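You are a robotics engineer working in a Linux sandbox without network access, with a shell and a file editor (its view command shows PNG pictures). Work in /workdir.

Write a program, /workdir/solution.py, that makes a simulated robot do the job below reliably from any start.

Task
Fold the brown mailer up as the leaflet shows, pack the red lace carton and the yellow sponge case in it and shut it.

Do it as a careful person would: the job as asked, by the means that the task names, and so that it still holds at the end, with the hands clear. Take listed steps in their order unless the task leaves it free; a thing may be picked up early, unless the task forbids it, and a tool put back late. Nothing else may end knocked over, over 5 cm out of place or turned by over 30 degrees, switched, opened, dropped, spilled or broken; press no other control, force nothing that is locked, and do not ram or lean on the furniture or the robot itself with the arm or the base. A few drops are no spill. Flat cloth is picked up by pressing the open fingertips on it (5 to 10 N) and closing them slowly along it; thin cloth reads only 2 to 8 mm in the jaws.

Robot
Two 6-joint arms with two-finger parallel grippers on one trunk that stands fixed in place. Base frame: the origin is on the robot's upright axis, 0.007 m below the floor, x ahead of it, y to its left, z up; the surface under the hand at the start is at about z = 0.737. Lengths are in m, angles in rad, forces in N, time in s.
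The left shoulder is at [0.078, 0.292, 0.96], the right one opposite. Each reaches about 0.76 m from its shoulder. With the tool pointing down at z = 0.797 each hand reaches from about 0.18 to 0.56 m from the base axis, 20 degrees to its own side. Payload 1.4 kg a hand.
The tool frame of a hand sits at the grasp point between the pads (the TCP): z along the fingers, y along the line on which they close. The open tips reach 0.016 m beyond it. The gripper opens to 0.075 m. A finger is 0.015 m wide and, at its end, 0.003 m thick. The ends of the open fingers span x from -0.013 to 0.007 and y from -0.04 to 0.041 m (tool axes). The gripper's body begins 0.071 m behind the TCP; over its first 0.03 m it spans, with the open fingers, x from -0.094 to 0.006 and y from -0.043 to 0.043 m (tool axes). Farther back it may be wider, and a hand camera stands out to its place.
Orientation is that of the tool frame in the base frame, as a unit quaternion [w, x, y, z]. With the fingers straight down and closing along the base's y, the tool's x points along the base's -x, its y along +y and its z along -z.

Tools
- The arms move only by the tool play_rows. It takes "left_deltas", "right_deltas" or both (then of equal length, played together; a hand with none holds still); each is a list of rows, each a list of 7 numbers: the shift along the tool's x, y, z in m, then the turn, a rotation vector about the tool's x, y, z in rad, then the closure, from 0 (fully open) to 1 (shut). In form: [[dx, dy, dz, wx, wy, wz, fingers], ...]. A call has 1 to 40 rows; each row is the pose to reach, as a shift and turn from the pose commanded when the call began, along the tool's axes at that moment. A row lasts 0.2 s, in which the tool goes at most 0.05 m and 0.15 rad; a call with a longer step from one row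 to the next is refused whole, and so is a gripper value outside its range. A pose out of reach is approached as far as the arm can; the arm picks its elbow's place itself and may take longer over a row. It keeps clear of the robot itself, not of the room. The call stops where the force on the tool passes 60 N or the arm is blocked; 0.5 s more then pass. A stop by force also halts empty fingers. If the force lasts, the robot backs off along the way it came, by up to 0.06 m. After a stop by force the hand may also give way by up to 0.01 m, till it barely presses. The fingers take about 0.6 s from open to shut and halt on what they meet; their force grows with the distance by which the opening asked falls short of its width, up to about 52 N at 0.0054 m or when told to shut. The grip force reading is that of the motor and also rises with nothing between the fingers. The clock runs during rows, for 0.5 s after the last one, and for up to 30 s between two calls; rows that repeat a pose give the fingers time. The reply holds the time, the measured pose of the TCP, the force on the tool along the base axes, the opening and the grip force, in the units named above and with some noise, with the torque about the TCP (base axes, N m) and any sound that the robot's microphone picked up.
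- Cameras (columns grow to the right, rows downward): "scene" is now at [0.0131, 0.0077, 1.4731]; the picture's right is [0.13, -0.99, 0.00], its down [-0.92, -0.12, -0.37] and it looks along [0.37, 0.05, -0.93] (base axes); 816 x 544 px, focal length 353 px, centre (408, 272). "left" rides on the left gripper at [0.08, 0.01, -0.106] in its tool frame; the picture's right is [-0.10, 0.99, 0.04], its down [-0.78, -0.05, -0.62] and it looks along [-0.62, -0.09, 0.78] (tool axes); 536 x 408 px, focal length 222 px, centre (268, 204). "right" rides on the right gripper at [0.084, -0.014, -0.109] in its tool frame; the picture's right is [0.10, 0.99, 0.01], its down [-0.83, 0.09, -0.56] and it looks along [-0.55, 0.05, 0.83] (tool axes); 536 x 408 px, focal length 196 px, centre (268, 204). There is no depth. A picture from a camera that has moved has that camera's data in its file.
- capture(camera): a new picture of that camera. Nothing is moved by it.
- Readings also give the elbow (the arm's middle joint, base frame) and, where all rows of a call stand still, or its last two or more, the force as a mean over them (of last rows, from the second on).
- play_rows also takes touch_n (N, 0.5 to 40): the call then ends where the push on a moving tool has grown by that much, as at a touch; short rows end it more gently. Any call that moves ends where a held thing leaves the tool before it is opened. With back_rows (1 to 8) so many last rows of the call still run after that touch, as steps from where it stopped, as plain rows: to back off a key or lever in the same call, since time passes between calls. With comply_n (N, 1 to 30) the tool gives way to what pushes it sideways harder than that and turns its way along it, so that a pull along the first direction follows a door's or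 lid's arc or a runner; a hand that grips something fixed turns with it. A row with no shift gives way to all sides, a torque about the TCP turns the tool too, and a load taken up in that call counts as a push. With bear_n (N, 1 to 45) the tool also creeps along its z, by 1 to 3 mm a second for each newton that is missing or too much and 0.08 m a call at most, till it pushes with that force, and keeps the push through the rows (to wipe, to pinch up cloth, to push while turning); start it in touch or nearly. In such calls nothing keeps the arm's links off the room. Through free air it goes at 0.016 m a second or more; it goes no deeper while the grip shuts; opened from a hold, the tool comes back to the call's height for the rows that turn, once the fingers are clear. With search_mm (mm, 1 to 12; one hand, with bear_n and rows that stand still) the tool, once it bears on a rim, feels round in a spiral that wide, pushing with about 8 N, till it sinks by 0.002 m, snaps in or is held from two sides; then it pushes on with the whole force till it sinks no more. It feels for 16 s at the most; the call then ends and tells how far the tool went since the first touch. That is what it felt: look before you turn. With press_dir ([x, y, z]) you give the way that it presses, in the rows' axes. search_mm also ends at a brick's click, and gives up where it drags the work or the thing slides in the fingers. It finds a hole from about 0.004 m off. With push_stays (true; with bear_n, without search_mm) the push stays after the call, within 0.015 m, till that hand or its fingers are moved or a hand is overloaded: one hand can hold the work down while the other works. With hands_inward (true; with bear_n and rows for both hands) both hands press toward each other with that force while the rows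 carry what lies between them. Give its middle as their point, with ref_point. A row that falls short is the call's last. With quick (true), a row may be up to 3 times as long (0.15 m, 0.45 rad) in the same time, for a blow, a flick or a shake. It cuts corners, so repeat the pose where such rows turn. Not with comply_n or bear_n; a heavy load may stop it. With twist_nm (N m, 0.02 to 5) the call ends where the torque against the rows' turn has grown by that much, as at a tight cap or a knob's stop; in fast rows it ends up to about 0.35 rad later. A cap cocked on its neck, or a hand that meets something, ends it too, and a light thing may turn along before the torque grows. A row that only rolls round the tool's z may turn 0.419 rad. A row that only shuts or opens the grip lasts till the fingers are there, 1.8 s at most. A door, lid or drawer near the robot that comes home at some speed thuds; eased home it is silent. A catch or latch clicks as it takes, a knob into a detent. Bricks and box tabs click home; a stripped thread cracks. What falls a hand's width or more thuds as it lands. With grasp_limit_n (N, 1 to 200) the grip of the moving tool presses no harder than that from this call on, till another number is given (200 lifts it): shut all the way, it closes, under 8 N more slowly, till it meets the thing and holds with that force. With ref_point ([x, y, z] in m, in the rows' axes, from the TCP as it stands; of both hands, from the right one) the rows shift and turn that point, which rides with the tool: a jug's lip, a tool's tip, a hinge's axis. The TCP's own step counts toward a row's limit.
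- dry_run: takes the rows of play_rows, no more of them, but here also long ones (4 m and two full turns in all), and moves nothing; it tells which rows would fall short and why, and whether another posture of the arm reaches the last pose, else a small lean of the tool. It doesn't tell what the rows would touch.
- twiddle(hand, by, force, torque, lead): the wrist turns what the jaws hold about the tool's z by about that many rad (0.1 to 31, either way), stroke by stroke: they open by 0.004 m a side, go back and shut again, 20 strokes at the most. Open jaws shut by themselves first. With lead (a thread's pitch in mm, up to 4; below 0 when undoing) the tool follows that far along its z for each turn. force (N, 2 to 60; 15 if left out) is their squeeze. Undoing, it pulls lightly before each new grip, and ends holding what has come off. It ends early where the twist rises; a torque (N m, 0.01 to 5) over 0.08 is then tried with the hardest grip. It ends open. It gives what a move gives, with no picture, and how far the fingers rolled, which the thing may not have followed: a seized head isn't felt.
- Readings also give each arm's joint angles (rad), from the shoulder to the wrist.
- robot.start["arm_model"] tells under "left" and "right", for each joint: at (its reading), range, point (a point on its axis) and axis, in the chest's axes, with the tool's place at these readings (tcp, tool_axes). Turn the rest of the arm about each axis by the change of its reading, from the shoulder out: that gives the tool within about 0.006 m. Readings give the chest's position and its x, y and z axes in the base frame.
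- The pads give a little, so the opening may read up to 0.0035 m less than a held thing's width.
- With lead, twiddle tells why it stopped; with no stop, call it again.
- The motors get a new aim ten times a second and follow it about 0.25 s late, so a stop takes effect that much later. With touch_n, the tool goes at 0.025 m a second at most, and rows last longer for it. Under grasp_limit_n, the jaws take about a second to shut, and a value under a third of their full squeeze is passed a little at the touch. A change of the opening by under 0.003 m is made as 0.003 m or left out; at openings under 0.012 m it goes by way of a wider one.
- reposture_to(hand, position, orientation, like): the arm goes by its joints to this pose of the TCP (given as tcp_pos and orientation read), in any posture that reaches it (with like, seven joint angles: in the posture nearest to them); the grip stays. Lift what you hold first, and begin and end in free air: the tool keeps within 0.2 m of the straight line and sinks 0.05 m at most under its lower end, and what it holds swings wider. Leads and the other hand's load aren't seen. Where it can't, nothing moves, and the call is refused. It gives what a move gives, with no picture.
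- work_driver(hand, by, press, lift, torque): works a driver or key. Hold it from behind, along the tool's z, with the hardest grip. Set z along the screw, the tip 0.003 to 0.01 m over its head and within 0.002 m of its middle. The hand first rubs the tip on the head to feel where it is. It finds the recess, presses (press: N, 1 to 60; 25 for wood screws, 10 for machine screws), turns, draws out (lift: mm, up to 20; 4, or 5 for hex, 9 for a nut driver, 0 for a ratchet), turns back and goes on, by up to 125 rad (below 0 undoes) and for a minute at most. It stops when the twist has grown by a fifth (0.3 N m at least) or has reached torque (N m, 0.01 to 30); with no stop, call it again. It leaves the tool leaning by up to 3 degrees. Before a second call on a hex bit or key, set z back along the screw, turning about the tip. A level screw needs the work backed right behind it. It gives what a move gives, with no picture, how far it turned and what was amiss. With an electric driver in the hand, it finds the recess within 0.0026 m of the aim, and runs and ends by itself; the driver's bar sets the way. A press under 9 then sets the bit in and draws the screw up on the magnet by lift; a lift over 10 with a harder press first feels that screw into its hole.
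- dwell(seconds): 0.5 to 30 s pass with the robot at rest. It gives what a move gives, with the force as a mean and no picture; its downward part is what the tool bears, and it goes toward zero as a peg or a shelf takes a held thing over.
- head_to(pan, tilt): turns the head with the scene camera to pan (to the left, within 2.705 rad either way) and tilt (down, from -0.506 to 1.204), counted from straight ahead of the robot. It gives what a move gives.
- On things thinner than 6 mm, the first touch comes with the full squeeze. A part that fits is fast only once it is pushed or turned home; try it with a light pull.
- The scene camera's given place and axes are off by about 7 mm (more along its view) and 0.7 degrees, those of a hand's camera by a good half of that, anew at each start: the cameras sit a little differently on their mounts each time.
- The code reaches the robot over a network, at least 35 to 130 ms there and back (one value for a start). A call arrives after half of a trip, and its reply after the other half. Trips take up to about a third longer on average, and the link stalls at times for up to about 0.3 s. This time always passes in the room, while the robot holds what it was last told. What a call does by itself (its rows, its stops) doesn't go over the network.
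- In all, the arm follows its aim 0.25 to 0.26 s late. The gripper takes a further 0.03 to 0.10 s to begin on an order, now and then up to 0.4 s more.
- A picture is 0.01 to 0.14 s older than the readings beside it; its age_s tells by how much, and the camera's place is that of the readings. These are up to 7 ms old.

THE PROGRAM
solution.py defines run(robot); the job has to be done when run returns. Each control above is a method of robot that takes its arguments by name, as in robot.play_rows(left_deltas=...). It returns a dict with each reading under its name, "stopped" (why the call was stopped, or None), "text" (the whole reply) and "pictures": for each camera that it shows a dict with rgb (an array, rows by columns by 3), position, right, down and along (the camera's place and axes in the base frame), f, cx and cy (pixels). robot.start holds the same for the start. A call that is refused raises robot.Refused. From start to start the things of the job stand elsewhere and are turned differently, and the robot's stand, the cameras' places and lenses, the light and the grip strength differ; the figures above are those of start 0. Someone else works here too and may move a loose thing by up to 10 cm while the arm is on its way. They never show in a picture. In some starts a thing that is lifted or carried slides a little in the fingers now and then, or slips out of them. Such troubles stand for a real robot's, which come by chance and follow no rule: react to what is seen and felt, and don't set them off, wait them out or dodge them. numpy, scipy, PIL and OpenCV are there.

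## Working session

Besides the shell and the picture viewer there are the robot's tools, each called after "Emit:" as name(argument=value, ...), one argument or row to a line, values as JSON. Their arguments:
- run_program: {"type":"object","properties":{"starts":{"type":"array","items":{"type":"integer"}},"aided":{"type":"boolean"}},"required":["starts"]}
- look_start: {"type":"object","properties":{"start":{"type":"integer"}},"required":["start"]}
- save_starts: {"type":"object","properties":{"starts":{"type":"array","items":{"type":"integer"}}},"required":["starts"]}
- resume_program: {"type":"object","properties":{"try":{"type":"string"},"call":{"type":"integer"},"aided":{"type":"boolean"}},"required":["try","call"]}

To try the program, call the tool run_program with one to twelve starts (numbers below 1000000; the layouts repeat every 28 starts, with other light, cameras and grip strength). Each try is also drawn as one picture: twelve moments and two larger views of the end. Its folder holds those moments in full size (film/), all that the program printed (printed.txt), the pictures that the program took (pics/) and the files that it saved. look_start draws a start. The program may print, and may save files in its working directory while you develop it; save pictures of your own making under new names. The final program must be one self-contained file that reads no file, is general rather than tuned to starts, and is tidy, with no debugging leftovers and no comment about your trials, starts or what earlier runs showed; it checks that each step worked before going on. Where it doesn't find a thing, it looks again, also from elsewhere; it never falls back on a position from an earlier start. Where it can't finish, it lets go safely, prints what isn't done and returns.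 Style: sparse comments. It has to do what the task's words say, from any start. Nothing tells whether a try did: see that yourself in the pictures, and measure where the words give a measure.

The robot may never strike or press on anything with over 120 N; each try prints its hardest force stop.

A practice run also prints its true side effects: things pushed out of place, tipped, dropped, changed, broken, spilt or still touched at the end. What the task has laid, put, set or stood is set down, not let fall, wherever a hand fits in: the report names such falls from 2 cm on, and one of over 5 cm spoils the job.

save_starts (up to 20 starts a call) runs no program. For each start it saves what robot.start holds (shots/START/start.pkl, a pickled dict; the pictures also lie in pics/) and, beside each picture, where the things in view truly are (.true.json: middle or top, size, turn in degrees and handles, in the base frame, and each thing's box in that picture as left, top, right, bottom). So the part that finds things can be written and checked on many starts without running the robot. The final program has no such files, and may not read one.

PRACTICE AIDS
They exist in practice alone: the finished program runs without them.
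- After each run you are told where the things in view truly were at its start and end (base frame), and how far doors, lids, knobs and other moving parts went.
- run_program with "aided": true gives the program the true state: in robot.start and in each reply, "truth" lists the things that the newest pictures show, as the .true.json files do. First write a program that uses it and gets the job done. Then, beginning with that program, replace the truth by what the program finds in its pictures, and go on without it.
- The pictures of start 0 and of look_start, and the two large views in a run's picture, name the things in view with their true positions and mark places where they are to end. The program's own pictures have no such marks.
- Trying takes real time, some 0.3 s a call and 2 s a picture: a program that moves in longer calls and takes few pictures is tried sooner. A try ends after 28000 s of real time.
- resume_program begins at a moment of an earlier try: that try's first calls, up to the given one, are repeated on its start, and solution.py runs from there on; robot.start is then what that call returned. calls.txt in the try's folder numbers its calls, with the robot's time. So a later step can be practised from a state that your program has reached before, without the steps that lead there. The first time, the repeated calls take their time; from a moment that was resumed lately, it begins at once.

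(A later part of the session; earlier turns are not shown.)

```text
truly, at the end (base frame, m): red lace carton middle [0.403, 0.04, 0.743], turned -1.0 degrees; brown mailer left wall top middle [0.395, 0.107, 0.795], turned to 92.7 degrees (shut 90.0, open 0.0); brown mailer right wall top middle [0.39, -0.103, 0.796], turned to 91.0 degrees (shut 90.0, open 0.0); brown mailer left outer wall middle [0.395, 0.11, 0.764], turned to 89.6 degrees (shut 90.0, open 0.0); brown mailer right outer wall middle [0.39, -0.107, 0.764], turned to 89.6 degrees (shut 90.0, open 0.0); brown mailer left inner wall middle [0.395, 0.103, 0.764], turned to 86.7 degrees (shut 90.0, open 0.0); brown mailer right inner wall middle [0.39, -0.1, 0.764], turned to 88.3 degrees (shut 90.0, open 0.0); brown mailer right lid wing middle [0.39, -0.095, 0.77], turned to 90.7 degrees (shut 90.0, open 0.0); lace stud middle [0.606, 0.326, 0.748], turned -84.0 degrees; orange elastic lace middle [0.633, 0.371, 0.748]; lace holder middle [0.629, 0.413, 0.738], turned -85.0 degrees; orange elastic lace middle [0.637, 0.329, 0.748]; lace stud middle [0.664, 0.374, 0.748], turned 95.0 degrees; brown mailer lid middle [0.393, 0.002, 0.793], turned to 91.2 degrees (shut 90.0, open 0.0); brown mailer front wall middle [0.325, 0.003, 0.764], turned to 89.3 degrees (shut 90.0, open 0.0)
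truly, parts that move: brown mailer left wall top turns from 90 (shut) to 0 (open) degrees: 0 at the start, 0 to 99.2 on the way, 92.7 at the end; brown mailer left outer wall turns from 90 (shut) to 0 (open) degrees: 0 at the start, -0.1 to 90.4 on the way, 89.6 at the end; brown mailer left front ear turns from 90 (shut) to 0 (open) degrees: -0 at the start, -60.1 to 148.7 on the way, 89.6 at the end; brown mailer left inner wall turns from 90 (shut) to 0 (open) degrees: 0 at the start, 0 to 111.9 on the way, 86.7 at the end; brown mailer front wall turns from 90 (shut) to 0 (open) degrees: 0 at the start, 0 to 155.4 on the way, 89.3 at the end; brown mailer right front ear turns from 90 (shut) to 0 (open) degrees: -0 at the start, -60.1 to 146.6 on the way, 89.6 at the end; brown mailer left back ear turns from 90 (shut) to 0 (open) degrees: 0 at the start, 0 to 151.6 on the way, 89.6 at the end; brown mailer right outer wall turns from 90 (shut) to 0 (open) degrees: 0 at the start, -0.5 to 90.4 on the way, 89.6 at the end

start 349: the program ran to its end; ended at 613 s after 273 calls; force stops 0; side effects: none; picture: runs/160_start349/film.png
truly, at the start (base frame, m): brown mailer middle [0.386, 0.013, 0.733], turned -95.0 degrees; red lace carton middle [0.41, 0.41, 0.741], turned 165.0 degrees; brown mailer inside top [0.39, 0.013, 0.735], turned -95.0 degrees; yellow sponge case middle [0.406, -0.316, 0.741], turned -24.0 degrees; brown mailer left front ear middle [0.302, 0.156, 0.733], turned to -0.0 degrees (shut 90.0, open 0.0); brown mailer left outer wall middle [0.399, 0.153, 0.733], turned to 0.0 degrees (shut 90.0, open 0.0); brown mailer left wall top middle [0.402, 0.187, 0.733], turned to 0.0 degrees (shut 90.0, open 0.0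); brown mailer left inner wall middle [0.405, 0.221, 0.733], turned to 0.0 degrees (shut 90.0, open 0.0); brown mailer right front ear middle [0.278, -0.113, 0.733], turned to -0.0 degrees (shut 90.0, open 0.0); brown mailer front wall middle [0.289, 0.022, 0.733], turned to 0.0 degrees (shut 90.0, open 0.0); brown mailer right outer wall middle [0.374, -0.126, 0.733], turned to 0.0 degrees (shut 90.0, open 0.0); brown mailer right wall top middle [0.371, -0.161, 0.733], turned to 0.0 degrees (shut 90.0, open 0.0); brown mailer right inner wall middle [0.368, -0.195, 0.733], turned to 0.0 degrees (shut 90.0, open 0.0); brown mailer left back ear middle [0.495, 0.139, 0.733], turned to 0.0 degrees (shut 90.0, open 0.0); brown mailer back wall middle [0.484, 0.004, 0.733], turned to -0.0 degrees (shut 90.0, open 0.0); brown mailer right back ear middle [0.471, -0.13, 0.733], turned to 0.0 degrees (shut 90.0, open 0.0)
truly, at the end (base frame, m): brown mailer left wall top middle [0.398, 0.104, 0.796], turned to 90.8 degrees (shut 90.0, open 0.0); brown mailer left outer wall middle [0.398, 0.107, 0.765], turned to 89.6 degrees (shut 90.0, open 0.0); brown mailer right wall top middle [0.418, -0.105, 0.796], turned to 91.0 degrees (shut 90.0, open 0.0); brown mailer left inner wall middle [0.399, 0.1, 0.765], turned to 88.6 degrees (shut 90.0, open 0.0); brown mailer left lid wing middle [0.399, 0.096, 0.77], turned to 89.1 degrees (shut 90.0, open 0.0); brown mailer right outer wall middle [0.418, -0.109, 0.765], turned to 89.6 degrees (shut 90.0, open 0.0); brown mailer right inner wall middle [0.417, -0.102, 0.765], turned to 88.3 degrees (shut 90.0, open 0.0); brown mailer right lid wing middle [0.417, -0.098, 0.77], turned to 89.1 degrees (shut 90.0, open 0.0);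 lace stud middle [0.693, 0.408, 0.749], turned -91.0 degrees; lace stud middle [0.693, 0.366, 0.749], turned -91.0 degrees; brown mailer lid middle [0.408, -0.001, 0.794], turned to 90.9 degrees (shut 90.0, open 0.0); brown mailer front wall middle [0.341, -0.007, 0.765], turned to 89.2 degrees (shut 90.0, open 0.0); brown mailer tuck flap middle [0.345, -0.007, 0.764], turned to 88.7 degrees (shut 90.0, open 0.0); lace stud middle [0.692, 0.324, 0.749], turned -91.0 degrees; lace stud middle [0.692, 0.282, 0.749], turned -91.0 degrees
truly, parts that move: brown mailer left front ear turns from 90 (shut) to 0 (open) degrees: -0 at the start, -43.5 to 147.8 on the way, 89.6 at the end; brown mailer left outer wall turns from 90 (shut) to 0 (open) degrees: 0 at the start, -0.2 to 90 on the way, 89.6 at the end; brown mailer left wall top turns from 90 (shut) to 0 (open) degrees: 0 at the start, 0 to 98.2 on the way, 90.8 at the end; brown mailer left inner wall turns from 90 (shut) to 0 (open) degrees: 0 at the start, 0 to 110.7 on the way, 88.6 at the end; brown mailer right front ear turns from 90 (shut) to 0 (open) degrees: -0 at the start, -43.5 to 148 on the way, 89.6 at the end; brown mailer front wall turns from 90 (shut) to 0 (open) degrees: 0 at the start, 0 to 150.6 on the way, 89.2 at the end; brown mailer right outer wall turns from 90 (shut) to 0 (open) degrees: 0 at the start, 0 to 90.4 on the way, 89.6 at the end; brown mailer right wall top turns from 90 (shut) to 0 (open) degrees: 0 at the start, 0 to 99.2 on the way, 91 at the end

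start 350: the program ran to its end; ended at 618 s after 276 calls; force stops 0; side effects: none; picture: runs/160_start350/film.png
truly, at the start (base frame, m): brown mailer middle [0.329, -0.085, 0.733], turned -99.0 degrees; red lace carton middle [0.373, 0.314, 0.741], turned 60.0 degrees; brown mailer inside top [0.333, -0.086, 0.735], turned -99.0 degrees; yellow sponge case middle [0.387, -0.413, 0.741], turned -34.0 degrees; brown mailer left wall top middle [0.357, 0.087, 0.733], turned to 0.0 degrees (shut 90.0, open 0.0); brown mailer left outer wall middle [0.351, 0.053, 0.733], turned to 0.0 degrees (shut 90.0, open 0.0); brown mailer left inner wall middle [0.362, 0.121, 0.733], turned to 0.0 degrees (shut 90.0, open 0.0); brown mailer left front ear middle [0.255, 0.063, 0.733], turned to -0.0 degrees (shut 90.0, open 0.0); brown mailer right wall top middle [0.302, -0.258, 0.733], turned to 0.0 degrees (shut 90.0, open 0.0); brown mailer left back ear middle [0.446, 0.033, 0.733], turned to 0.0 degrees (shut 90.0, open 0.0); brown mailer right inner wall middle [0.297, -0.292, 0.733], turned to 0.0 degrees (shut 90.0, open 0.0); brown mailer right outer wall middle [0.307, -0.224, 0.733], turned to 0.0 degrees (shut 90.0, open 0.0); brown mailer right back ear middle [0.404, -0.234, 0.733], turned to 0.0 degrees (shut 90.0, open 0.0); brown mailer front wall middle [0.233, -0.07, 0.733], turned to 0.0 degrees (shut 90.0, open 0.0); brown mailer right front ear middle [0.213, -0.203, 0.733], turned to -0.0 degrees (shut 90.0, open 0.0); brown mailer right lid wing middle [0.504, -0.235, 0.733], turned to 0.0 degrees (shut 90.0, open 0.0)
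truly, at the end (base frame, m): red lace carton middle [0.405, 0.015, 0.744], turned 1.0 degrees; brown mailer right wall top middle [0.398, -0.131, 0.796], turned to 91.1 degrees (shut 90.0, open 0.0); brown mailer right outer wall middle [0.398, -0.134, 0.765], turned to 89.6 degrees (shut 90.0, open 0.0); brown mailer right inner wall middle [0.398, -0.127, 0.765], turned to 88.2 degrees (shut 90.0, open 0.0); brown mailer right lid wing middle [0.397, -0.123, 0.77], turned to 89.1 degrees (shut 90.0, open 0.0); brown mailer left wall top middle [0.395, 0.08, 0.796], turned to 89.9 degrees (shut 90.0, open 0.0); brown mailer left outer wall middle [0.395, 0.083, 0.765], turned to 89.6 degrees (shut 90.0, open 0.0); brown mailer left inner wall middle [0.395, 0.076, 0.765], turned to 89.5 degrees (shut 90.0, open 0.0); lace stud middle [0.634, 0.345, 0.748], turned -89.0 degrees; lace stud middle [0.635, 0.303, 0.748], turned -89.0 degrees; lace stud middle [0.636, 0.261, 0.748], turned -89.0 degrees; brown mailer lid middle [0.397, -0.026, 0.794], turned to 90.9 degrees (shut 90.0, open 0.0); brown mailer front wall middle [0.329, -0.026, 0.764], turned to 89.2 degrees (shut 90.0, open 0.0); lace stud middle [0.636, 0.219, 0.748], turned -89.0 degrees; orange elastic lace middle [0.667, 0.261, 0.748]; lace holder middle [0.667, 0.261, 0.739], turned -89.0 degrees
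truly, parts that move: brown mailer left wall top turns from 90 (shut) to 0 (open) degrees: 0 at the start, 0 to 97.4 on the way, 89.9 at the end; brown mailer left outer wall turns from 90 (shut) to 0 (open) degrees: 0 at the start, -0.2 to 90.4 on the way, 89.6 at the end; brown mailer left inner wall turns from 90 (shut) to 0 (open) degrees: 0 at the start, 0 to 111.9 on the way, 89.5 at the end; brown mailer left front ear turns from 90 (shut) to 0 (open) degrees: -0 at the start, -27.9 to 148.2 on the way, 89.6 at the end; brown mailer right wall top turns from 90 (shut) to 0 (open) degrees: 0 at the start, 0 to 99.1 on the way, 91.1 at the end; brown mailer left back ear turns from 90 (shut) to 0 (open) degrees: 0 at the start, 0 to 148 on the way, 89.6 at the end; brown mailer right inner wall turns from 90 (shut) to 0 (open) degrees: 0 at the start, 0 to 110 on the way, 88.2 at the end; brown mailer right outer wall turns from 90 (shut) to 0 (open) degrees: 0 at the start, -0.6 to 90.4 on the way, 89.6 at the end

start 351: the program ran to its end; ended at 668 s after 315 calls; force stops 0; side effects: lace carton broken; picture: runs/160_start351/film.png
truly, at the start (base frame, m): brown mailer middle [0.36, -0.061, 0.74], turned -104.0 degrees; red lace carton middle [0.372, 0.286, 0.747], turned 100.0 degrees; brown mailer inside top [0.364, -0.062, 0.741], turned -104.0 degrees; yellow sponge case middle [0.391, -0.431, 0.747], turned -21.0 degrees; brown mailer right outer wall middle [0.327, -0.197, 0.74], turned to 0.0 degrees (shut 90.0, open 0.0); brown mailer right wall top middle [0.319, -0.231, 0.74], turned to 0.0 degrees (shut 90.0, open 0.0); brown mailer left front ear middle [0.298, 0.093, 0.74], turned to -0.0 degrees (shut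 90.0, open 0.0); brown mailer right inner wall middle [0.311, -0.264, 0.74], turned to 0.0 degrees (shut 90.0, open 0.0); brown mailer front wall middle [0.265, -0.038, 0.74], turned to 0.0 degrees (shut 90.0, open 0.0); brown mailer right back ear middle [0.422, -0.214, 0.74], turned to 0.0 degrees (shut 90.0, open 0.0); brown mailer right front ear middle [0.234, -0.169, 0.74], turned to -0.0 degrees (shut 90.0, open 0.0); brown mailer left outer wall middle [0.393, 0.075, 0.74], turned to 0.0 degrees (shut 90.0, open 0.0); brown mailer left wall top middle [0.401, 0.109, 0.74], turned to 0.0 degrees (shut 90.0, open 0.0); brown mailer left inner wall middle [0.409, 0.143, 0.74], turned to 0.0 degrees (shut 90.0, open 0.0); brown mailer back wall middle [0.455, -0.084, 0.74], turned to -0.0 degrees (shut 90.0, open 0.0); brown mailer right lid wing middle [0.522, -0.224, 0.74], turned to 0.0 degrees (shut 90.0, open 0.0)
truly, at the end (base frame, m): red lace carton middle [0.417, 0.001, 0.75], turned -178.0 degrees; brown mailer right wall top middle [0.412, -0.144, 0.803], turned to 91.2 degrees (shut 90.0, open 0.0); brown mailer right outer wall middle [0.412, -0.148, 0.772], turned to 89.6 degrees (shut 90.0, open 0.0); brown mailer right inner wall middle [0.412, -0.141, 0.772], turned to 88.2 degrees (shut 90.0, open 0.0); brown mailer right lid wing middle [0.412, -0.137, 0.777], turned to 89.1 degrees (shut 90.0, open 0.0); lace stud middle [0.615, 0.407, 0.755], turned -85.0 degrees; lace stud middle [0.619, 0.366, 0.755], turned -85.0 degrees; lace stud middle [0.623, 0.324, 0.755], turned -85.0 degrees; brown mailer left wall top middle [0.406, 0.066, 0.803], turned to 91.2 degrees (shut 90.0, open 0.0); brown mailer left outer wall middle [0.406, 0.069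, 0.772], turned to 89.6 degrees (shut 90.0, open 0.0); lace stud middle [0.627, 0.282, 0.755], turned -85.0 degrees; orange elastic lace middle [0.646, 0.41, 0.755]; brown mailer left inner wall middle [0.406, 0.062, 0.772], turned to 88.2 degrees (shut 90.0, open 0.0); brown mailer left lid wing middle [0.405, 0.058, 0.777], turned to 89.1 degrees (shut 90.0, open 0.0); orange elastic lace middle [0.65, 0.368, 0.755]; orange elastic lace middle [0.654, 0.327, 0.755]
truly, parts that move: brown mailer right outer wall turns from 90 (shut) to 0 (open) degrees: 0 at the start, 0 to 90.4 on the way, 89.6 at the end; brown mailer right wall top turns from 90 (shut) to 0 (open) degrees: 0 at the start, 0 to 99.1 on the way, 91.2 at the end; brown mailer left front ear turns from 90 (shut) to 0 (open) degrees: -0 at the start, -47.7 to 148.3 on the way, 89.6 at the end; brown mailer right inner wall turns from 90 (shut) to 0 (open) degrees: 0 at the start, 0 to 102.1 on the way, 88.2 at the end; brown mailer front wall turns from 90 (shut) to 0 (open) degrees: 0 at the start, 0 to 151.7 on the way, 89.2 at the end; brown mailer right back ear turns from 90 (shut) to 0 (open) degrees: 0 at the start, 0 to 148.7 on the way, 89.6 at the end; brown mailer right front ear turns from 90 (shut) to 0 (open) degrees: -0 at the start, -47.7 to 148.2 on the way, 89.6 at the end; brown mailer left outer wall turns from 90 (shut) to 0 (open) degrees: 0 at the start, -0.1 to 90.4 on the way, 89.6 at the end
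Something cracked in the fingers; it may be spoilt.

start 352: the program ran to its end; ended at 648 s after 298 calls; force stops 0; side effects: none; picture: runs/160_start352/film.png
truly, at the start (base frame, m): brown mailer middle [0.379, -0.124, 0.729], turned -99.0 degrees; red lace carton middle [0.346, 0.31, 0.736], turned 36.0 degrees; brown mailer inside top [0.383, -0.124, 0.73], turned -99.0 degrees; yellow sponge case middle [0.463, -0.389, 0.736], turned -132.0 degrees; brown mailer right outer wall middle [0.357, -0.262, 0.729], turned to 0.0 degrees (shut 90.0, open 0.0); brown mailer right wall top middle [0.352, -0.296, 0.729], turned to 0.0 degrees (shut 90.0, open 0.0); brown mailer left front ear middle [0.304, 0.025, 0.729], turned to -0.0 degrees (shut 90.0, open 0.0); brown mailer right back ear middle [0.454, -0.272, 0.729], turned to 0.0 degrees (shut 90.0, open 0.0); brown mailer left inner wall middle [0.412, 0.083, 0.729], turned to 0.0 degrees (shut 90.0, open 0.0); brown mailer left wall top middle [0.406, 0.049, 0.729], turned to 0.0 degrees (shut 90.0, open 0.0); brown mailer right inner wall middle [0.346, -0.33, 0.729], turned to 0.0 degrees (shut 90.0, open 0.0); brown mailer left outer wall middle [0.401, 0.015, 0.729], turned to 0.0 degrees (shut 90.0, open 0.0); brown mailer right front ear middle [0.262, -0.242, 0.729], turned to -0.0 degrees (shut 90.0, open 0.0); brown mailer back wall middle [0.476, -0.139, 0.729], turned to -0.0 degrees (shut 90.0, open 0.0); brown mailer front wall middle [0.282, -0.108, 0.729], turned to 0.0 degrees (shut 90.0, open 0.0); brown mailer right lid wing middle [0.554, -0.273, 0.729], turned to 0.0 degrees (shut 90.0, open 0.0)
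truly, at the end (base frame, m): red lace carton middle [0.408, 0.034, 0.739], turned 4.0 degrees; brown mailer right wall top middle [0.409, -0.113, 0.792], turned to 91.4 degrees (shut 90.0, open 0.0); brown mailer left wall top middle [0.395, 0.097, 0.792], turned to 93.0 degrees (shut 90.0, open 0.0); brown mailer right outer wall middle [0.409, -0.116, 0.761], turned to 89.6 degrees (shut 90.0, open 0.0); brown mailer right inner wall middle [0.409, -0.109, 0.761], turned to 88.0 degrees (shut 90.0, open 0.0); brown mailer right lid wing middle [0.408, -0.105, 0.766], turned to 89.1 degrees (shut 90.0, open 0.0); brown mailer left outer wall middle [0.394, 0.1, 0.761], turned to 89.6 degrees (shut 90.0, open 0.0); brown mailer left inner wall middle [0.395, 0.093, 0.761], turned to 86.3 degrees (shut 90.0, open 0.0); brown mailer left lid wing middle [0.395, 0.089, 0.766], turned to 89.0 degrees (shut 90.0, open 0.0); lace stud middle [0.644, 0.41, 0.744], turned -86.0 degrees; lace stud middle [0.647, 0.368, 0.744], turned -86.0 degrees; lace stud middle [0.65, 0.326, 0.744], turned -86.0 degrees; lace stud middle [0.653, 0.284, 0.744], turned -86.0 degrees; brown mailer front wall middle [0.335, -0.013, 0.76], turned to 89.3 degrees (shut 90.0, open 0.0); brown mailer lid middle [0.402, -0.008, 0.79], turned to 91.0 degrees (shut 90.0, open 0.0); lace stud middle [0.656, 0.242, 0.744], turned -86.0 degrees
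truly, parts that move: brown mailer right outer wall turns from 90 (shut) to 0 (open) degrees: 0 at the start, -0.4 to 90.4 on the way, 89.6 at the end; brown mailer right wall top turns from 90 (shut) to 0 (open) degrees: 0 at the start, 0 to 99.3 on the way, 91.4 at the end; brown mailer left front ear turns from 90 (shut) to 0 (open) degrees: -0 at the start, -35.3 to 148 on the way, 90 at the end; brown mailer right back ear turns from 90 (shut) to 0 (open) degrees: 0 at the start, 0 to 147.3 on the way, 89.6 at the end; brown mailer left inner wall turns from 90 (shut) to 0 (open) degrees: 0 at the start, 0 to 110.4 on the way, 86.3 at the end; brown mailer left wall top turns from 90 (shut) to 0 (open) degrees: 0 at the start, 0 to 99.1 on the way, 93 at the end; brown mailer right inner wall turns from 90 (shut) to 0 (open) degrees: 0 at the start, 0 to 110.8 on the way, 88 at the end; brown mailer left outer wall turns from 90 (shut) to 0 (open) degrees: 0 at the start, -0.1 to 90.4 on the way, 89.6 at the end

start 359: the program ran to its end; ended at 690 s after 307 calls; force stops 0; side effects: none; picture: runs/160_start359/film.png
truly, at the start (base frame, m): brown mailer middle [0.442, -0.106, 0.741], turned -64.0 degrees; red lace carton middle [0.484, 0.329, 0.748], turned 135.0 degrees; brown mailer inside top [0.445, -0.104, 0.742], turned -64.0 degrees; yellow sponge case middle [0.439, -0.432, 0.748], turned -118.0 degrees; brown mailer front wall middle [0.354, -0.149, 0.741], turned to 0.0 degrees (shut 90.0, open 0.0); brown mailer right front ear middle [0.414, -0.27, 0.741], turned to -0.0 degrees (shut 90.0, open 0.0); brown mailer right outer wall middle [0.503, -0.232, 0.741], turned to 0.0 degrees (shut 90.0, open 0.0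); brown mailer left front ear middle [0.296, -0.027, 0.741], turned to -0.0 degrees (shut 90.0, open 0.0); brown mailer right wall top middle [0.518, -0.263, 0.741], turned to 0.0 degrees (shut 90.0, open 0.0); brown mailer right inner wall middle [0.533, -0.294, 0.741], turned to 0.0 degrees (shut 90.0, open 0.0); brown mailer left outer wall middle [0.381, 0.02, 0.741], turned to 0.0 degrees (shut 90.0, open 0.0); brown mailer back wall middle [0.53, -0.063, 0.741], turned to -0.0 degrees (shut 90.0, open 0.0); brown mailer right back ear middle [0.588, -0.185, 0.741], turned to 0.0 degrees (shut 90.0, open 0.0); brown mailer left wall top middle [0.365, 0.051, 0.741], turned to 0.0 degrees (shut 90.0, open 0.0); brown mailer left inner wall middle [0.35, 0.082, 0.741], turned to 0.0 degrees (shut 90.0, open 0.0); brown mailer left back ear middle [0.47, 0.057, 0.741], turned to 0.0 degrees (shut 90.0, open 0.0)
truly, at the end (base frame, m): red lace carton middle [0.427, 0.041, 0.751], turned 179.0 degrees; yellow sponge case middle [0.432, -0.036, 0.751], turned 177.0 degrees; brown mailer left wall top middle [0.42, 0.108, 0.804], turned to 90.7 degrees (shut 90.0, open 0.0); brown mailer right wall top middle [0.413, -0.103, 0.804], turned to 90.7 degrees (shut 90.0, open 0.0); brown mailer right front ear middle [0.376, -0.101, 0.771], turned to 89.6 degrees (shut 90.0, open 0.0); brown mailer left outer wall middle [0.42, 0.111, 0.772], turned to 89.6 degrees (shut 90.0, open 0.0); brown mailer right outer wall middle [0.413, -0.106, 0.772], turned to 89.6 degrees (shut 90.0, open 0.0); brown mailer left inner wall middle [0.419, 0.104, 0.772], turned to 88.7 degrees (shut 90.0, open 0.0); brown mailer right inner wall middle [0.413, -0.099, 0.772], turned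 to 88.6 degrees (shut 90.0, open 0.0); brown mailer right lid wing middle [0.413, -0.095, 0.778], turned to 89.2 degrees (shut 90.0, open 0.0); brown mailer right back ear middle [0.449, -0.104, 0.77], turned to 89.6 degrees (shut 90.0, open 0.0); brown mailer front wall middle [0.35, 0.005, 0.772], turned to 89.2 degrees (shut 90.0, open 0.0); brown mailer tuck flap middle [0.353, 0.005, 0.771], turned to 88.7 degrees (shut 90.0, open 0.0); brown mailer lid middle [0.417, 0.003, 0.801], turned to 90.9 degrees (shut 90.0, open 0.0)
truly, parts that move: brown mailer front wall turns from 90 (shut) to 0 (open) degrees: 0 at the start, -0.1 to 150 on the way, 89.2 at the end; brown mailer right front ear turns from 90 (shut) to 0 (open) degrees: -0 at the start, -41 to 148.7 on the way, 89.6 at the end; brown mailer right outer wall turns from 90 (shut) to 0 (open) degrees: 0 at the start, 0 to 90.4 on the way, 89.6 at the end; brown mailer left front ear turns from 90 (shut) to 0 (open) degrees: -0 at the start, -41 to 147.1 on the way, 89.6 at the end; brown mailer right wall top turns from 90 (shut) to 0 (open) degrees: 0 at the start, 0 to 99.5 on the way, 90.7 at the end; brown mailer right inner wall turns from 90 (shut) to 0 (open) degrees: 0 at the start, 0 to 109.7 on the way, 88.6 at the end; brown mailer left outer wall turns from 90 (shut) to 0 (open) degrees: 0 at the start, 0 to 90.4 on the way, 89.6 at the end; brown mailer back wall turns from 90 (shut) to 0 (open) degrees: -0 at the start, -0.5 to 91.2 on the way, 91.2 at the end

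start 370: the program ran to its end; ended at 677 s after 309 calls; force stops 0; side effects: none; picture: runs/160_start370/film.png
truly, at the start (base frame, m): brown mailer middle [0.342, 0.086, 0.727], turned -87.0 degrees; red lace carton middle [0.283, 0.425, 0.735], turned -29.0 degrees; brown mailer inside top [0.346, 0.086, 0.729], turned -87.0 degrees; yellow sponge case middle [0.356, -0.25, 0.735], turned -2.0 degrees; brown mailer right front ear middle [0.253, -0.054, 0.727], turned to -0.0 degrees (shut 90.0, open 0.0); brown mailer right outer wall middle [0.35, -0.054, 0.727], turned to 0.0 degrees (shut 90.0, open 0.0); brown mailer right wall top middle [0.352, -0.088, 0.727], turned to 0.0 degrees (shut 90.0, open 0.0); brown mailer right inner wall middle [0.354, -0.123, 0.727], turned to 0.0 degrees (shut 90.0, open 0.0); brown mailer front wall middle [0.244, 0.08, 0.727], turned to 0.0 degrees (shut 90.0, open 0.0); brown mailer left outer wall middle [0.334, 0.226, 0.727], turned to 0.0 degrees (shut 90.0, open 0.0); brown mailer left wall top middle [0.332, 0.261, 0.727], turned to 0.0 degrees (shut 90.0, open 0.0); brown mailer right back ear middle [0.447, -0.043, 0.727], turned to 0.0 degrees (shut 90.0, open 0.0); brown mailer left inner wall middle [0.33, 0.295, 0.727], turned to 0.0 degrees (shut 90.0, open 0.0); brown mailer left front ear middle [0.237, 0.215, 0.727], turned to -0.0 degrees (shut 90.0, open 0.0); brown mailer left back ear middle [0.43, 0.227, 0.727], turned to 0.0 degrees (shut 90.0, open 0.0); brown mailer back wall middle [0.44, 0.092, 0.727], turned to -0.0 degrees (shut 90.0, open 0.0)
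truly, at the end (base frame, m): brown mailer left wall top middle [0.42, 0.146, 0.79], turned to 91.6 degrees (shut 90.0, open 0.0); brown mailer left outer wall middle [0.42, 0.149, 0.759], turned to 89.6 degrees (shut 90.0, open 0.0); brown mailer left inner wall middle [0.421, 0.142, 0.759], turned to 87.7 degrees (shut 90.0, open 0.0); brown mailer left lid wing middle [0.421, 0.136, 0.764], turned to 93.7 degrees (shut 90.0, open 0.0); lace holder middle [0.626, 0.486, 0.733], turned -86.0 degrees; brown mailer right wall top middle [0.444, -0.063, 0.79], turned to 92.5 degrees (shut 90.0, open 0.0); brown mailer lid middle [0.433, 0.042, 0.788], turned to 90.9 degrees (shut 90.0, open 0.0); brown mailer right outer wall middle [0.444, -0.066, 0.759], turned to 89.6 degrees (shut 90.0, open 0.0); brown mailer front wall middle [0.366, 0.034, 0.758], turned to 89.3 degrees (shut 90.0, open 0.0); brown mailer tuck flap middle [0.369, 0.034, 0.757], turned to 88.7 degrees (shut 90.0, open 0.0); brown mailer right inner wall middle [0.443, -0.059, 0.759], turned to 86.9 degrees (shut 90.0, open 0.0); brown mailer right lid wing middle [0.443, -0.055, 0.764], turned to 89.0 degrees (shut 90.0, open 0.0); brown mailer back wall middle [0.498, 0.049, 0.759], turned to 91.1 degrees (shut 90.0, open 0.0)
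truly, parts that move: brown mailer right front ear turns from 90 (shut) to 0 (open) degrees: -0 at the start, -27.2 to 147.8 on the way, 89.6 at the end; brown mailer right outer wall turns from 90 (shut) to 0 (open) degrees: 0 at the start, 0 to 90.4 on the way, 89.6 at the end; brown mailer right wall top turns from 90 (shut) to 0 (open) degrees: 0 at the start, 0 to 99 on the way, 92.5 at the end; brown mailer right inner wall turns from 90 (shut) to 0 (open) degrees: 0 at the start, 0 to 100 on the way, 86.9 at the end; brown mailer front wall turns from 90 (shut) to 0 (open) degrees: 0 at the start, 0 to 146.1 on the way, 89.3 at the end; brown mailer left outer wall turns from 90 (shut) to 0 (open) degrees: 0 at the start, 0 to 90.3 on the way, 89.6 at the end; brown mailer left wall top turns from 90 (shut) to 0 (open) degrees: 0 at the start, 0 to 99.1 on the way, 91.6 at the end; brown mailer right back ear turns from 90 (shut) to 0 (open) degrees: 0 at the start, 0 to 147.5 on the way, 90 at the end
```

```bash
cd /workdir; ls runs/160_start345; head -3 runs/160_start345/calls.txt; for s in 345 351 346; do echo == $s; ls runs/160_start$s/pics | grep png | tr '\n' ' '; echo; done; ls dev
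```

```text
calls.txt
film
film.png
pics
printed.txt
solution.py
1 2.2 s play_rows
2 2.4 s capture
3 5.6 s play_rows
== 345
000_left.png 000_right.png 000_scene.png 002_scene.png 004_left.png 005_right.png 008_left.png 009_right.png 011_left.png 012_right.png 015_left.png 016_right.png 018_left.png 019_right.png 022_scene.png 035_left.png 044_scene.png 046_scene.png 047_scene.png 056_scene.png 057_scene.png 070_right.png 078_scene.png 079_scene.png 093_scene.png 099_scene.png 105_scene.png 108_scene.png 109_scene.png 117_scene.png 132_scene.png 143_scene.png 145_left.png 148_right.png 151_scene.png 152_scene.png 156_scene.png 181_scene.png 212_scene.png 213_scene.png 216_left.png 253_scene.png 254_scene.png 256_scene.png 257_scene.png 260_right.png 278_scene.png 279_scene.png 280_scene.png 291_scene.png 292_scene.png 302_scene.png 303_scene.png 314_scene.png 316_scene.png 320_right.png 329_scene.png 331_right.png 335_scene.png 337_right.png 338_right.png 
== 351
000_left.png 000_right.png 000_scene.png 002_scene.png 004_left.png 005_right.png 008_left.png 009_right.png 011_left.png 012_right.png 015_left.png 016_right.png 018_left.png 019_right.png 022_scene.png 035_right.png 044_scene.png 046_scene.png 047_scene.png 056_scene.png 057_scene.png 070_left.png 078_scene.png 079_scene.png 093_scene.png 099_scene.png 105_scene.png 108_scene.png 109_scene.png 117_scene.png 132_scene.png 143_scene.png 145_left.png 148_right.png 151_scene.png 152_scene.png 156_scene.png 182_scene.png 209_scene.png 210_scene.png 213_left.png 245_scene.png 246_scene.png 249_left.png 267_scene.png 268_scene.png 270_scene.png 271_scene.png 274_right.png 292_scene.png 293_scene.png 294_scene.png 305_scene.png 306_scene.png 316_scene.png 317_scene.png 328_scene.png 330_scene.png 334_right.png 343_scene.png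 345_right.png 349_scene.png 351_right.png 352_right.png 
== 346
000_left.png 000_right.png 000_scene.png 002_scene.png 004_left.png 005_right.png 008_left.png 009_right.png 011_left.png 012_right.png 015_left.png 016_right.png 018_left.png 019_right.png 022_scene.png 035_right.png 044_scene.png 046_scene.png 047_scene.png 056_scene.png 057_scene.png 070_left.png 078_scene.png 079_scene.png 093_scene.png 099_scene.png 105_scene.png 108_scene.png 109_scene.png 125_scene.png 136_scene.png 138_left.png 141_right.png 144_scene.png 145_scene.png 149_scene.png 174_scene.png 202_scene.png 203_scene.png 206_left.png 224_scene.png 225_scene.png 227_scene.png 228_left.png 229_right.png 230_scene.png 233_right.png 251_scene.png 252_scene.png 253_scene.png 264_scene.png 265_scene.png 276_scene.png 277_scene.png 288_scene.png 290_scene.png 294_right.png 303_scene.png 305_right.png 309_scene.png 311_right.png 312_right.png 
ajar.py
backs.py
base0.py
both.sh
build.sh
call
cl.py
cmpmask.py
e1.py
e2.py
ears.py
earv.py
ed.py
ends.py
ends2.py
fake.py
final.sh
fit0.py
fit_004_start1.pkl
fit_004_start13.pkl
fit_005_start13.pkl
fit_005_start21.pkl
fw.py
geo.py
gl.py
grips.py
grips2.py
grips3.py
grips4.py
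gx.sh
inj
items.py
items2.py
kin0.py
kin1.py
l2
layouts.py
lg
lidbias.py
log
mos.py
palm.py
picks.py
pv.py
reach.py
refit.py
res.sh
rp.py
scan2.py
scan3.py
show.py
side.py
strip.py
sum
t1.py
t2.py
t3.py
tk
tk.py
tops.py
up.py
util.py
x.py
x_c.py
x_dry.py
x_e.py
x_g.py
x_inj.py
x_p.py
x_r.py
x_res.py
x_tmp.py
x_tuck.py
x_up.py
```

```bash
cd /workdir; cat src/z_dev.py; cat dev/build.sh; cat src/g_pack.py | sed -n 1,50p
```

```text
import pickle, time, os
np.set_printoptions(precision=1, suppress=True, linewidth=200)
DEV = dict(n=0, log=[], verbose=True, call=0, out=None)
_print = print
def print(*a, **k):
    k['file'] = DEV['out']; k['flush'] = True
    _print(*a, **k)
class Counted:
    def __init__(s, r): s.r = r; s.start = r.start; s.Refused = r.Refused
    def __getattr__(s, n):
        def f(**k):
            out = getattr(s.r, n)(**k); DEV['call'] += 1
            return out
        return f
def dev_played(arms, rows):
    r = arms.reply
    DEV['log'].append(('play', DEV['call'], {k: v for k, v in r.items() if k != 'pictures'}, dict(arms.command), dict(arms.opening), arms.world.x.copy(), arms.world.P.copy()))
    extra = [l for l in r['text'].split('\n') if not l.startswith(('left_', 'right_', 'left joints', 'right joints', 'chest', 'head', 'time_s', 'stops so far'))]
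    B = inv(arms.world.box)
    s = '#%d t%.0f' % (DEV['call'], r['time_s'])
    for h in HANDS:
        p = (B @ arms.tip(h))[:3, 3]; e = p - (B @ arms.target(h))[:3, 3]
        if h in rows or np.linalg.norm(e - DEV.get('e' + h, e)) > 1.5:
            DEV['e' + h] = e
            s += ' | %s %s e%s F%s w%.0f' % (h[0].upper() if h in rows else h[0], p.round(0).astype(int).tolist(), e.round(0).astype(int).tolist(), (B[:3, :3] @ r[h + '_contact_force']).round(0).astype(int).tolist(), arms.width(h))
    f = dev_names(r.get('truth', [])); was = DEV.setdefault('f', {})
    ch = {k: f[k] for k in CREASES if k in f and abs(f[k] - was.get(k, 0)) > 0.9}; was.update(ch)
    for t in r.get('truth', []):
        if t['name'] == 'brown mailer':
            m = (t['centre'], t['yaw'], t['tilt'])
            if m != DEV.get('m'): s += ' BOX%s %s %s' % m
            DEV['m'] = m
    if DEV['verbose'] or extra: print(s.replace(', ', ','), dev_short(ch), *extra)
def dev_names(truth):
    return {t['name'].replace('brown mailer ', '').replace(' wall', '').replace('lid wing', 'wing').replace(' flap', ''): t['now'] for t in truth if 'now' in t}
def dev_draw(world, view, im=None, k=1):
    im = view.rgb.copy() if im is None else im
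    C = world.camera(view)[0]
    poses = world.box @ panel_poses(world.folds)
    pts = np.einsum('nij,nj->ni', poses[EDGE_PANEL, :3, :3], EDGE_POINT) + poses[EDGE_PANEL, :3, 3]
    vis = first_hit(poses, C[:3, 3], pts)[0] > np.linalg.norm(pts - C[:3, 3], axis=1) - 4
    uv = view.project(C, pts[vis])
    for u in uv[view.shows(uv)]: cv2.circle(im, tuple(np.round((u + .5) * k - .5).astype(int)), 0 if k == 1 else 1, (0, 255, 255), -1)
    return im
def dev_seen(world, view, uv, agree):
    DEV['n'] += 1
    im = dev_draw(world, view)
    for u, a in zip(uv, agree): cv2.circle(im, tuple(np.round(u).astype(int)), 1, (255, 0, 255) if a else (255, 0, 0), -1)
    cv2.imwrite('seen_%02d.jpg' % DEV['n'], im[..., ::-1])
    print('  seen', DEV['n'], view.camera, agree.sum(), 'of', len(uv), world.x[world.PLACE], dev_short({k: v for k, v in world.folds.items() if abs(v) > 1}))
def dev_short(f):
    return ' '.join('%s=%.0f' % (k.replace('left ', 'L').replace('right ', 'R').replace('front ear', 'fe').replace('back ear', 'be'), v) for k, v in f.items())
def dev_truth(r):
    if 'truth' not in r: return
    f = {}
    for t in r['truth']:
        n = t['name'].replace('brown mailer ', '').replace(' wall', '').replace('lid wing', 'wing').replace(' flap', '')
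        if 'now' in t: f[n] = t['now']
        if n == 'brown mailer': print('  TRUE', t['centre'], t['yaw'], 'tilt', t['tilt'], end=' ')
    print(dev_short({k: f[k] for k in CREASES if k in f and abs(f[k]) > 0.6})); DEV.setdefault('f', {}).update(f)
    return f
def dev_run(robot, resume, body):
    DEV['out'] = open('log.txt', 'w')
    robot = Counted(robot)
    if resume:
        run, call = resume; DEV['call'] = call
        log = pickle.load(open('/workdir/runs/%s/log.pkl' % run, 'rb'))
        if run.startswith('006'): log = log[:1] + [(e[0], e[1] - 1, *e[2:]) for e in log[1:]]
        robot.start = log[0][3]
    job = Job(robot)
    if resume:
        job.world.mount, job.world.hues = log[0][1:3]
        e = [e for e in log if e[0] == 'play' and e[1] <= call][-1]
        job.arms.command, job.arms.opening, job.arms.reply = dict(e[3]), dict(e[4]), e[2]
        if e[2]['stopped'] or run.startswith('048'): job.arms.command = {h: tcp_reading(e[2], h) for h in HANDS}
        for e in log[1:]:
            if e[1] <= call and e[0] == 'play': DEV.setdefault('f', {}).update(dev_names(e[2].get('truth', [])))
        e = [e for e in log[1:] if e[1] <= call][-1]
        job.world.x, job.world.P = e[-2].copy(), e[-1].copy()
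    DEV['log'].append(('head', job.world.mount, job.world.hues, robot.start))
    if resume: DEV['log'] += [e for e in log[1:] if e[1] <= call and e[0] == 'play']
    try:
        body(job)
    except Exception:
        import traceback; print(''.join(l for l in traceback.format_exc().splitlines(True) if not l.strip().startswith(('~', '^'))))
    pickle.dump(DEV['log'], open('log.pkl', 'wb'))
def dev_tr(j, cam='scene'):
    v = j.view(cam); return v
def dev_f(j, cam):
    j.view(cam)
    r = DEV['log'][-1][3]
    return {t['name'].replace('brown mailer ', '').replace(' wall', '').replace('lid wing', 'wing').replace(' flap', ''): t['now'] for t in r['truth'] if 'now' in t}
def dev_dry(robot, deltas):
    r = robot.dry_run(**deltas)
    if r['text'] not in DEV.setdefault('dry', set()): print('DRY', {k: v for k, v in r.items() if k != 'truth'})
    DEV['dry'].add(r['text'])
def dev_look(j, h):
    a = j.tip(h); j.look(h); b = j.tip(h)
    print('   tip moved', between(a, b)[:3], np.degrees(between(a, b)[3:]), 'play', j.world.x[j.world.PLAY][:3], np.degrees(j.world.x[j.world.PLAY][3:]))
def dev_sync(j):
    """believe the true folds, then look"""
    j.view('scene'); f = dict(DEV['f'])
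    for k in CREASES: j.world.expect(k, f.get(k, 0), 0.5)
    j.world.loosen(4, 1.5); j.look('scene')
#!/bin/bash
# usage: build.sh exp.py
cd /workdir && cat src/a_geom.py src/b_model.py src/c_world.py src/d_motion.py src/e_job.py src/[f-y]_*.py src/z_dev.py dev/$1 > solution.py && python3 -m py_compile solution.py

    def find_item(self, item):
        """Looks from several places, in the end also for the case's grey underside."""
        table = pose((400, 0, self.world.box[2, 3]))
        for self.world.upturned in (False, True):
            for x, y, z in ((320, 205, 960), (470, 330, 930), (250, 330, 950)):
                self.arms.move(AHEAD, {h: [((s * x, y, z), aim(0, 0, 15), 0)] for h, s in SIDE.items()}, 220)
                for camera in ("scene", *HANDS):
                    place = self.world.find_item(self.view(camera), item, table, 560)
                    if place is not None:
                        return place
        raise Failed(f"the {item} is nowhere in view")

    def is_packed(self, item, place):
        corners = [(x * ITEMS[item][0] / 2, y * ITEMS[item][1] / 2, 0) for x in (-1, 1) for y in (-1, 1)]
        return (abs(apply(inv(self.world.box) @ place, corners) - (0, 10, 0))[:, :2] < (88, 72)).all()

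    def carry(self, hand, stations, speed=150, settle=0, **options):
        path = [(T[:3, 3] + (0, 0, up), T[:3, :3], opening) for T, up, opening in stations]
        self.arms.move(np.eye(4), {hand: path}, speed, settle, **options)

    def pick(self, hand, item, place, misses):
        """Lifts the item and gives the fingers' slant. They close no more than needed, since a carton is soft."""
        self.carry(hand, [(pose(place[:3, 3], self.arms.target(hand)[:3, :3]), 160, MAX_OPENING)], 200)
        for _ in range(3):
            self.carry(hand, [(best_grasp(hand, place, self.world.box)[1], 80, MAX_OPENING)], 200, 2)
            seen = self.world.find_item(self.view(hand), item, place, 130)
            if seen is None and not misses:
                return None
            was, place = place, place if seen is None else seen
            if np.linalg.norm(between(was, place)[:3]) < 25:
                break
        slant, grasp = best_grasp(hand, place, self.world.box)
        width = ITEMS[item][0 if self.world.item_width > 36 else 2]
        self.carry(hand, [(grasp, 40, MAX_OPENING), (grasp, 22, MAX_OPENING)], 100)
        self.carry(hand, [(grasp, 0, MAX_OPENING)], 15, touch_n=12 + 8 * self.failures)
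        for opening in width - SQUEEZE[item] - np.r_[0:3:0.4, 4, 5.5, 7]:
            self.carry(hand, [(grasp, 0, width + 10)], settle=1)
            self.carry(hand, [(grasp, 0, opening)], settle=1)
            if self.arms.reply[hand + "_gripper_force"] > 1.8:
                self.carry(hand, [(grasp, 15, opening)], 100)
                return slant
        self.carry(hand, [(grasp, 0, MAX_OPENING), (grasp, 40, MAX_OPENING)], 100)
        return None

    def set_down(self, hand, item, path, R):
        """Carries the item along the path, as long as it stays in the fingers, and lets go."""
        width = self.arms.opening[hand]
        for p in path:
            self.arms.slipped = False
```

```bash
cd /workdir; ls -lt dev | head -30; cat dev/x_c.py; echo ------; cat dev/x_g.py; echo -----; cat dev/gx.sh; echo ----; cat dev/res.sh
```

```text
total 111824
-rw-r--r-- 1 agent agent      970 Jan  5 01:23 fw.py
-rw-r--r-- 1 agent agent      334 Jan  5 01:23 x_up.py
-rw-r--r-- 1 agent agent      977 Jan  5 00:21 ends2.py
-rw-r--r-- 1 agent agent     1319 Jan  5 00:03 items2.py
-rw-r--r-- 1 agent agent      946 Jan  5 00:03 up.py
-rw-r--r-- 1 agent agent     1184 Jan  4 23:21 x_tmp.py
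-rw-r--r-- 1 agent agent      753 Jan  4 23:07 gl.py
-rw-r--r-- 1 agent agent      346 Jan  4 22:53 x_p.py
-rw-r--r-- 1 agent agent      877 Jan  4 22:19 x_r.py
-rw-r--r-- 1 agent agent     1356 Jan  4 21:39 x_inj.py
-rw-r--r-- 1 agent agent     1259 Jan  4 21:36 cmpmask.py
-rw-r--r-- 1 agent agent      904 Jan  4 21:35 earv.py
-rwxr-xr-x 1 agent agent      167 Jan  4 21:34 inj
-rw-r--r-- 1 agent agent      424 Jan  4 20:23 strip.py
-rw-r--r-- 1 agent agent      865 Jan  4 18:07 ends.py
-rw-r--r-- 1 agent agent      994 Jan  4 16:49 x_c.py
-rw-r--r-- 1 agent agent     1115 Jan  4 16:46 grips4.py
-rw-r--r-- 1 agent agent      669 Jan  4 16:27 grips3.py
-rwxr-xr-x 1 agent agent      112 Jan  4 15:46 gx.sh
-rw-r--r-- 1 agent agent     1463 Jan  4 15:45 grips2.py
-rw-r--r-- 1 agent agent     1385 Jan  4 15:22 ajar.py
-rwxr-xr-x 1 agent agent      148 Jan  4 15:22 final.sh
-rw-r--r-- 1 agent agent     1871 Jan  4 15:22 scan3.py
-rw-r--r-- 1 agent agent      516 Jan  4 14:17 x_g.py
-rw-r--r-- 1 agent agent     1222 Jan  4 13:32 lidbias.py
-rwxr-xr-x 1 agent agent      182 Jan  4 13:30 tk
-rw-r--r-- 1 agent agent     1270 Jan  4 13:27 scan2.py
-rw-r--r-- 1 agent agent      825 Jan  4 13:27 tk.py
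-rwxr-xr-x 1 agent agent      234 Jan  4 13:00 l2
def body(j):
    DEV["j"]=j
    h='left'; T0=j.arms.target(h); rng=np.random.default_rng(1); DEV["verbose"]=False; S=DEV["S"]={"T":T0}
    def cl(o,n=1,dz=0,**k):
        t=j.arms.reply['time_s']
        try: j.carry(h,[(S["T"],dz,o)],settle=n,**k)
        except Failed as e: return 'FAIL'
        r=j.arms.reply
        return '%.1f/%.0f/%.1fs%s'%(j.arms.width(h),r[h+'_gripper_force'],r['time_s']-t,'CRACK'*('crack' in j.arms.heard))
    out=[]
    for i in range(N):
        if i: S['T']=nudged(T0,np.r_[T0[:3,1]*rng.uniform(-2,2),0,0,np.radians(rng.uniform(-1.5,1.5))])
        out.append(strategy(cl,i))
        if 'crack' in j.arms.heard: break
    for k in range(0,len(out),30):
        v=np.array([[float(x) for x in re.findall(r'[0-9.]+',o)] for o in out[k:k+30] if o!='FAIL'])
        print('>',k,'w',np.percentile(v[:,0],[0,50,100]),'F',np.percentile(v[:,1],[0,50,100]),'t',np.percentile(v[:,2],[0,50,100]))
    print('>',len(out),*out[-4:])
def run(robot): dev_run(robot,RES,body)
------
def run(robot):
    def b(j):
        def rep(t):
            r=j.robot.capture(camera='scene'); f=dev_names(r['truth']); print('REP',t,r['time_s'] if 'time_s' in r else '',f.get('lid'),f.get('tuck'))
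        for _ in range(2): j.robot.dwell(seconds=30)
        rep('held')
        T=j.tip('right')
        j.go('right',[(T[:3,3],T[:3,:3],75),(T[:3,3]+(0,0,70),T[:3,:3],75),SIDE_VIEW],80)
        rep('released')
        for s in (5,10,30): j.robot.dwell(seconds=s); rep(s)
    dev_run(robot,('099_start147',267),b)
-----
#!/bin/bash
cd /workdir; (cat dev/x_c.py; echo "RES=$1; N=$2"; echo "$3") > dev/x_tmp.py; dev/build.sh x_tmp.py
----
#!/bin/bash
# res.sh "[(run,call),..]" "first,last" ["{run:{attr:val}}"]
cd /workdir; (cat dev/x_res.py; echo "RES=$1; STEPS=$2; SET=${3:-dict()}") > dev/x_tmp.py; dev/build.sh x_tmp.py
```

```bash
cd /workdir; for s in 345 351; do echo == $s; awk '{t=$2; printf "%s:%s(%.1f) ", $1, substr($4,1,1), t-p; p=t}' runs/160_start$s/calls.txt | tr ' ' '\n' | sed -n 195,275p | tr '\n' ' '; echo; done; ls runs | awk -F_ '{print $1}' | uniq | tail -45 | while read n; do echo -n "$n:"; ls runs | grep "^${n}_" | sed 's/.*_//' | head -3 | tr '\n' ','; echo -n ' '; done
```

```text
== 345
195:p(1.2) 196:p(1.3) 197:p(1.2) 198:p(1.3) 199:p(1.0) 200:p(1.2) 201:p(1.1) 202:p(1.2) 203:p(1.3) 204:p(1.2) 205:p(1.3) 206:p(1.2) 207:p(0.9) 208:p(2.2) 209:p(1.3) 210:p(1.6) 211:p(1.0) 212:p(1.1) 213:p(0.8) 214:p(0.9) 215:p(1.4) 216:p(1.7) 217:p(4.1) 218:p(1.8) 219:c(0.2) 220:c(0.1) 221:p(1.4) 222:c(0.2) 223:c(0.2) 224:p(2.4) 225:p(1.7) 226:c(0.1) 227:p(1.5) 228:p(2.2) 229:p(1.3) 230:p(1.4) 231:p(0.9) 232:p(2.6) 233:p(1.4) 234:p(1.7) 235:p(1.0) 236:p(1.1) 237:p(1.0) 238:p(0.8) 239:p(1.5) 240:p(1.7) 241:p(4.3) 242:p(1.8) 243:c(0.1) 244:c(0.2) 245:c(0.8) 246:p(4.0) 247:p(2.3) 248:p(1.8) 249:p(2.3) 250:p(4.7) 251:p(7.1) 252:p(3.1) 253:p(2.6) 254:p(2.5) 255:c(0.1) 256:c(0.7) 257:p(1.8) 258:p(2.4) 259:p(1.7) 260:p(2.0) 261:p(4.7) 262:p(7.1) 263:p(3.1) 264:p(2.4) 265:p(2.5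) 266:c(0.1) 267:c(0.8) 268:p(2.5) 269:p(2.5) 270:p(1.8) 271:p(2.0) 272:p(1.8) 273:p(4.5) 274:p(2.3) 275:p(2.4) 
== 351
195:p(1.2) 196:p(1.1) 197:p(1.2) 198:p(1.1) 199:p(1.0) 200:p(1.1) 201:p(1.2) 202:p(1.2) 203:p(1.1) 204:p(1.1) 205:p(1.2) 206:p(1.1) 207:p(1.0) 208:p(1.5) 209:p(4.4) 210:p(1.8) 211:c(0.0) 212:c(0.1) 213:p(2.2) 214:p(3.2) 215:c(0.0) 216:p(1.2) 217:p(2.1) 218:p(2.3) 219:p(1.7) 220:p(0.7) 221:p(3.0) 222:p(1.1) 223:p(1.6) 224:p(0.9) 225:p(1.0) 226:p(0.7) 227:p(0.8) 228:p(1.3) 229:p(1.6) 230:p(3.4) 231:p(1.8) 232:c(0.0) 233:c(0.1) 234:p(1.4) 235:c(0.0) 236:c(0.1) 237:p(2.3) 238:p(1.8) 239:c(0.0) 240:p(1.2) 241:p(2.2) 242:p(1.1) 243:p(1.4) 244:p(0.7) 245:p(2.4) 246:p(1.1) 247:p(1.6) 248:p(1.0) 249:p(0.9) 250:p(1.0) 251:p(0.7) 252:p(1.4) 253:p(1.5) 254:p(4.1) 255:p(1.7) 256:c(0.1) 257:c(0.1) 258:c(0.6) 259:p(3.9) 260:p(2.2) 261:p(1.7) 262:p(2.0) 263:p(4.6) 264:p(7.0) 265:p(3.0) 266:p(2.6) 267:p(2.4) 268:c(0.0) 269:c(0.7) 270:p(1.8) 271:p(2.1) 272:p(1.8) 273:p(1.9) 274:p(4.5) 275:p(7.0) 
116:start155, 117:start20, 118:start0, 119:start155, 120:start152, 121:start20, 122:start155, 123:start155, 124:start158,start159,start160, 125:start280,start281,start282, 126:start285, 127:start155, 128:start20, 129:start285, 130:start285, 131:start155, 132:start285, 133:start285, 134:start152, 135:start292,start293,start294, 136:start292,start298, 137:start292, 138:start298, 139:start292,start293,start295, 140:start292,start293,start295, 141:start292,start293,start295, 142:start292,start293,start295, 143:start293, 144:start304,start305,start306, 145:start311,start312, 146:start311, 147:start20, 148:start285, 149:start312, 150:start312, 151:start312, 152:start312, 153:start316,start317,start318, 154:start329,start330,start331, 155:start331,start342, 156:start342, 157:start342,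 158:start342, 159:start342, 160:start343,start344,start345, 
```

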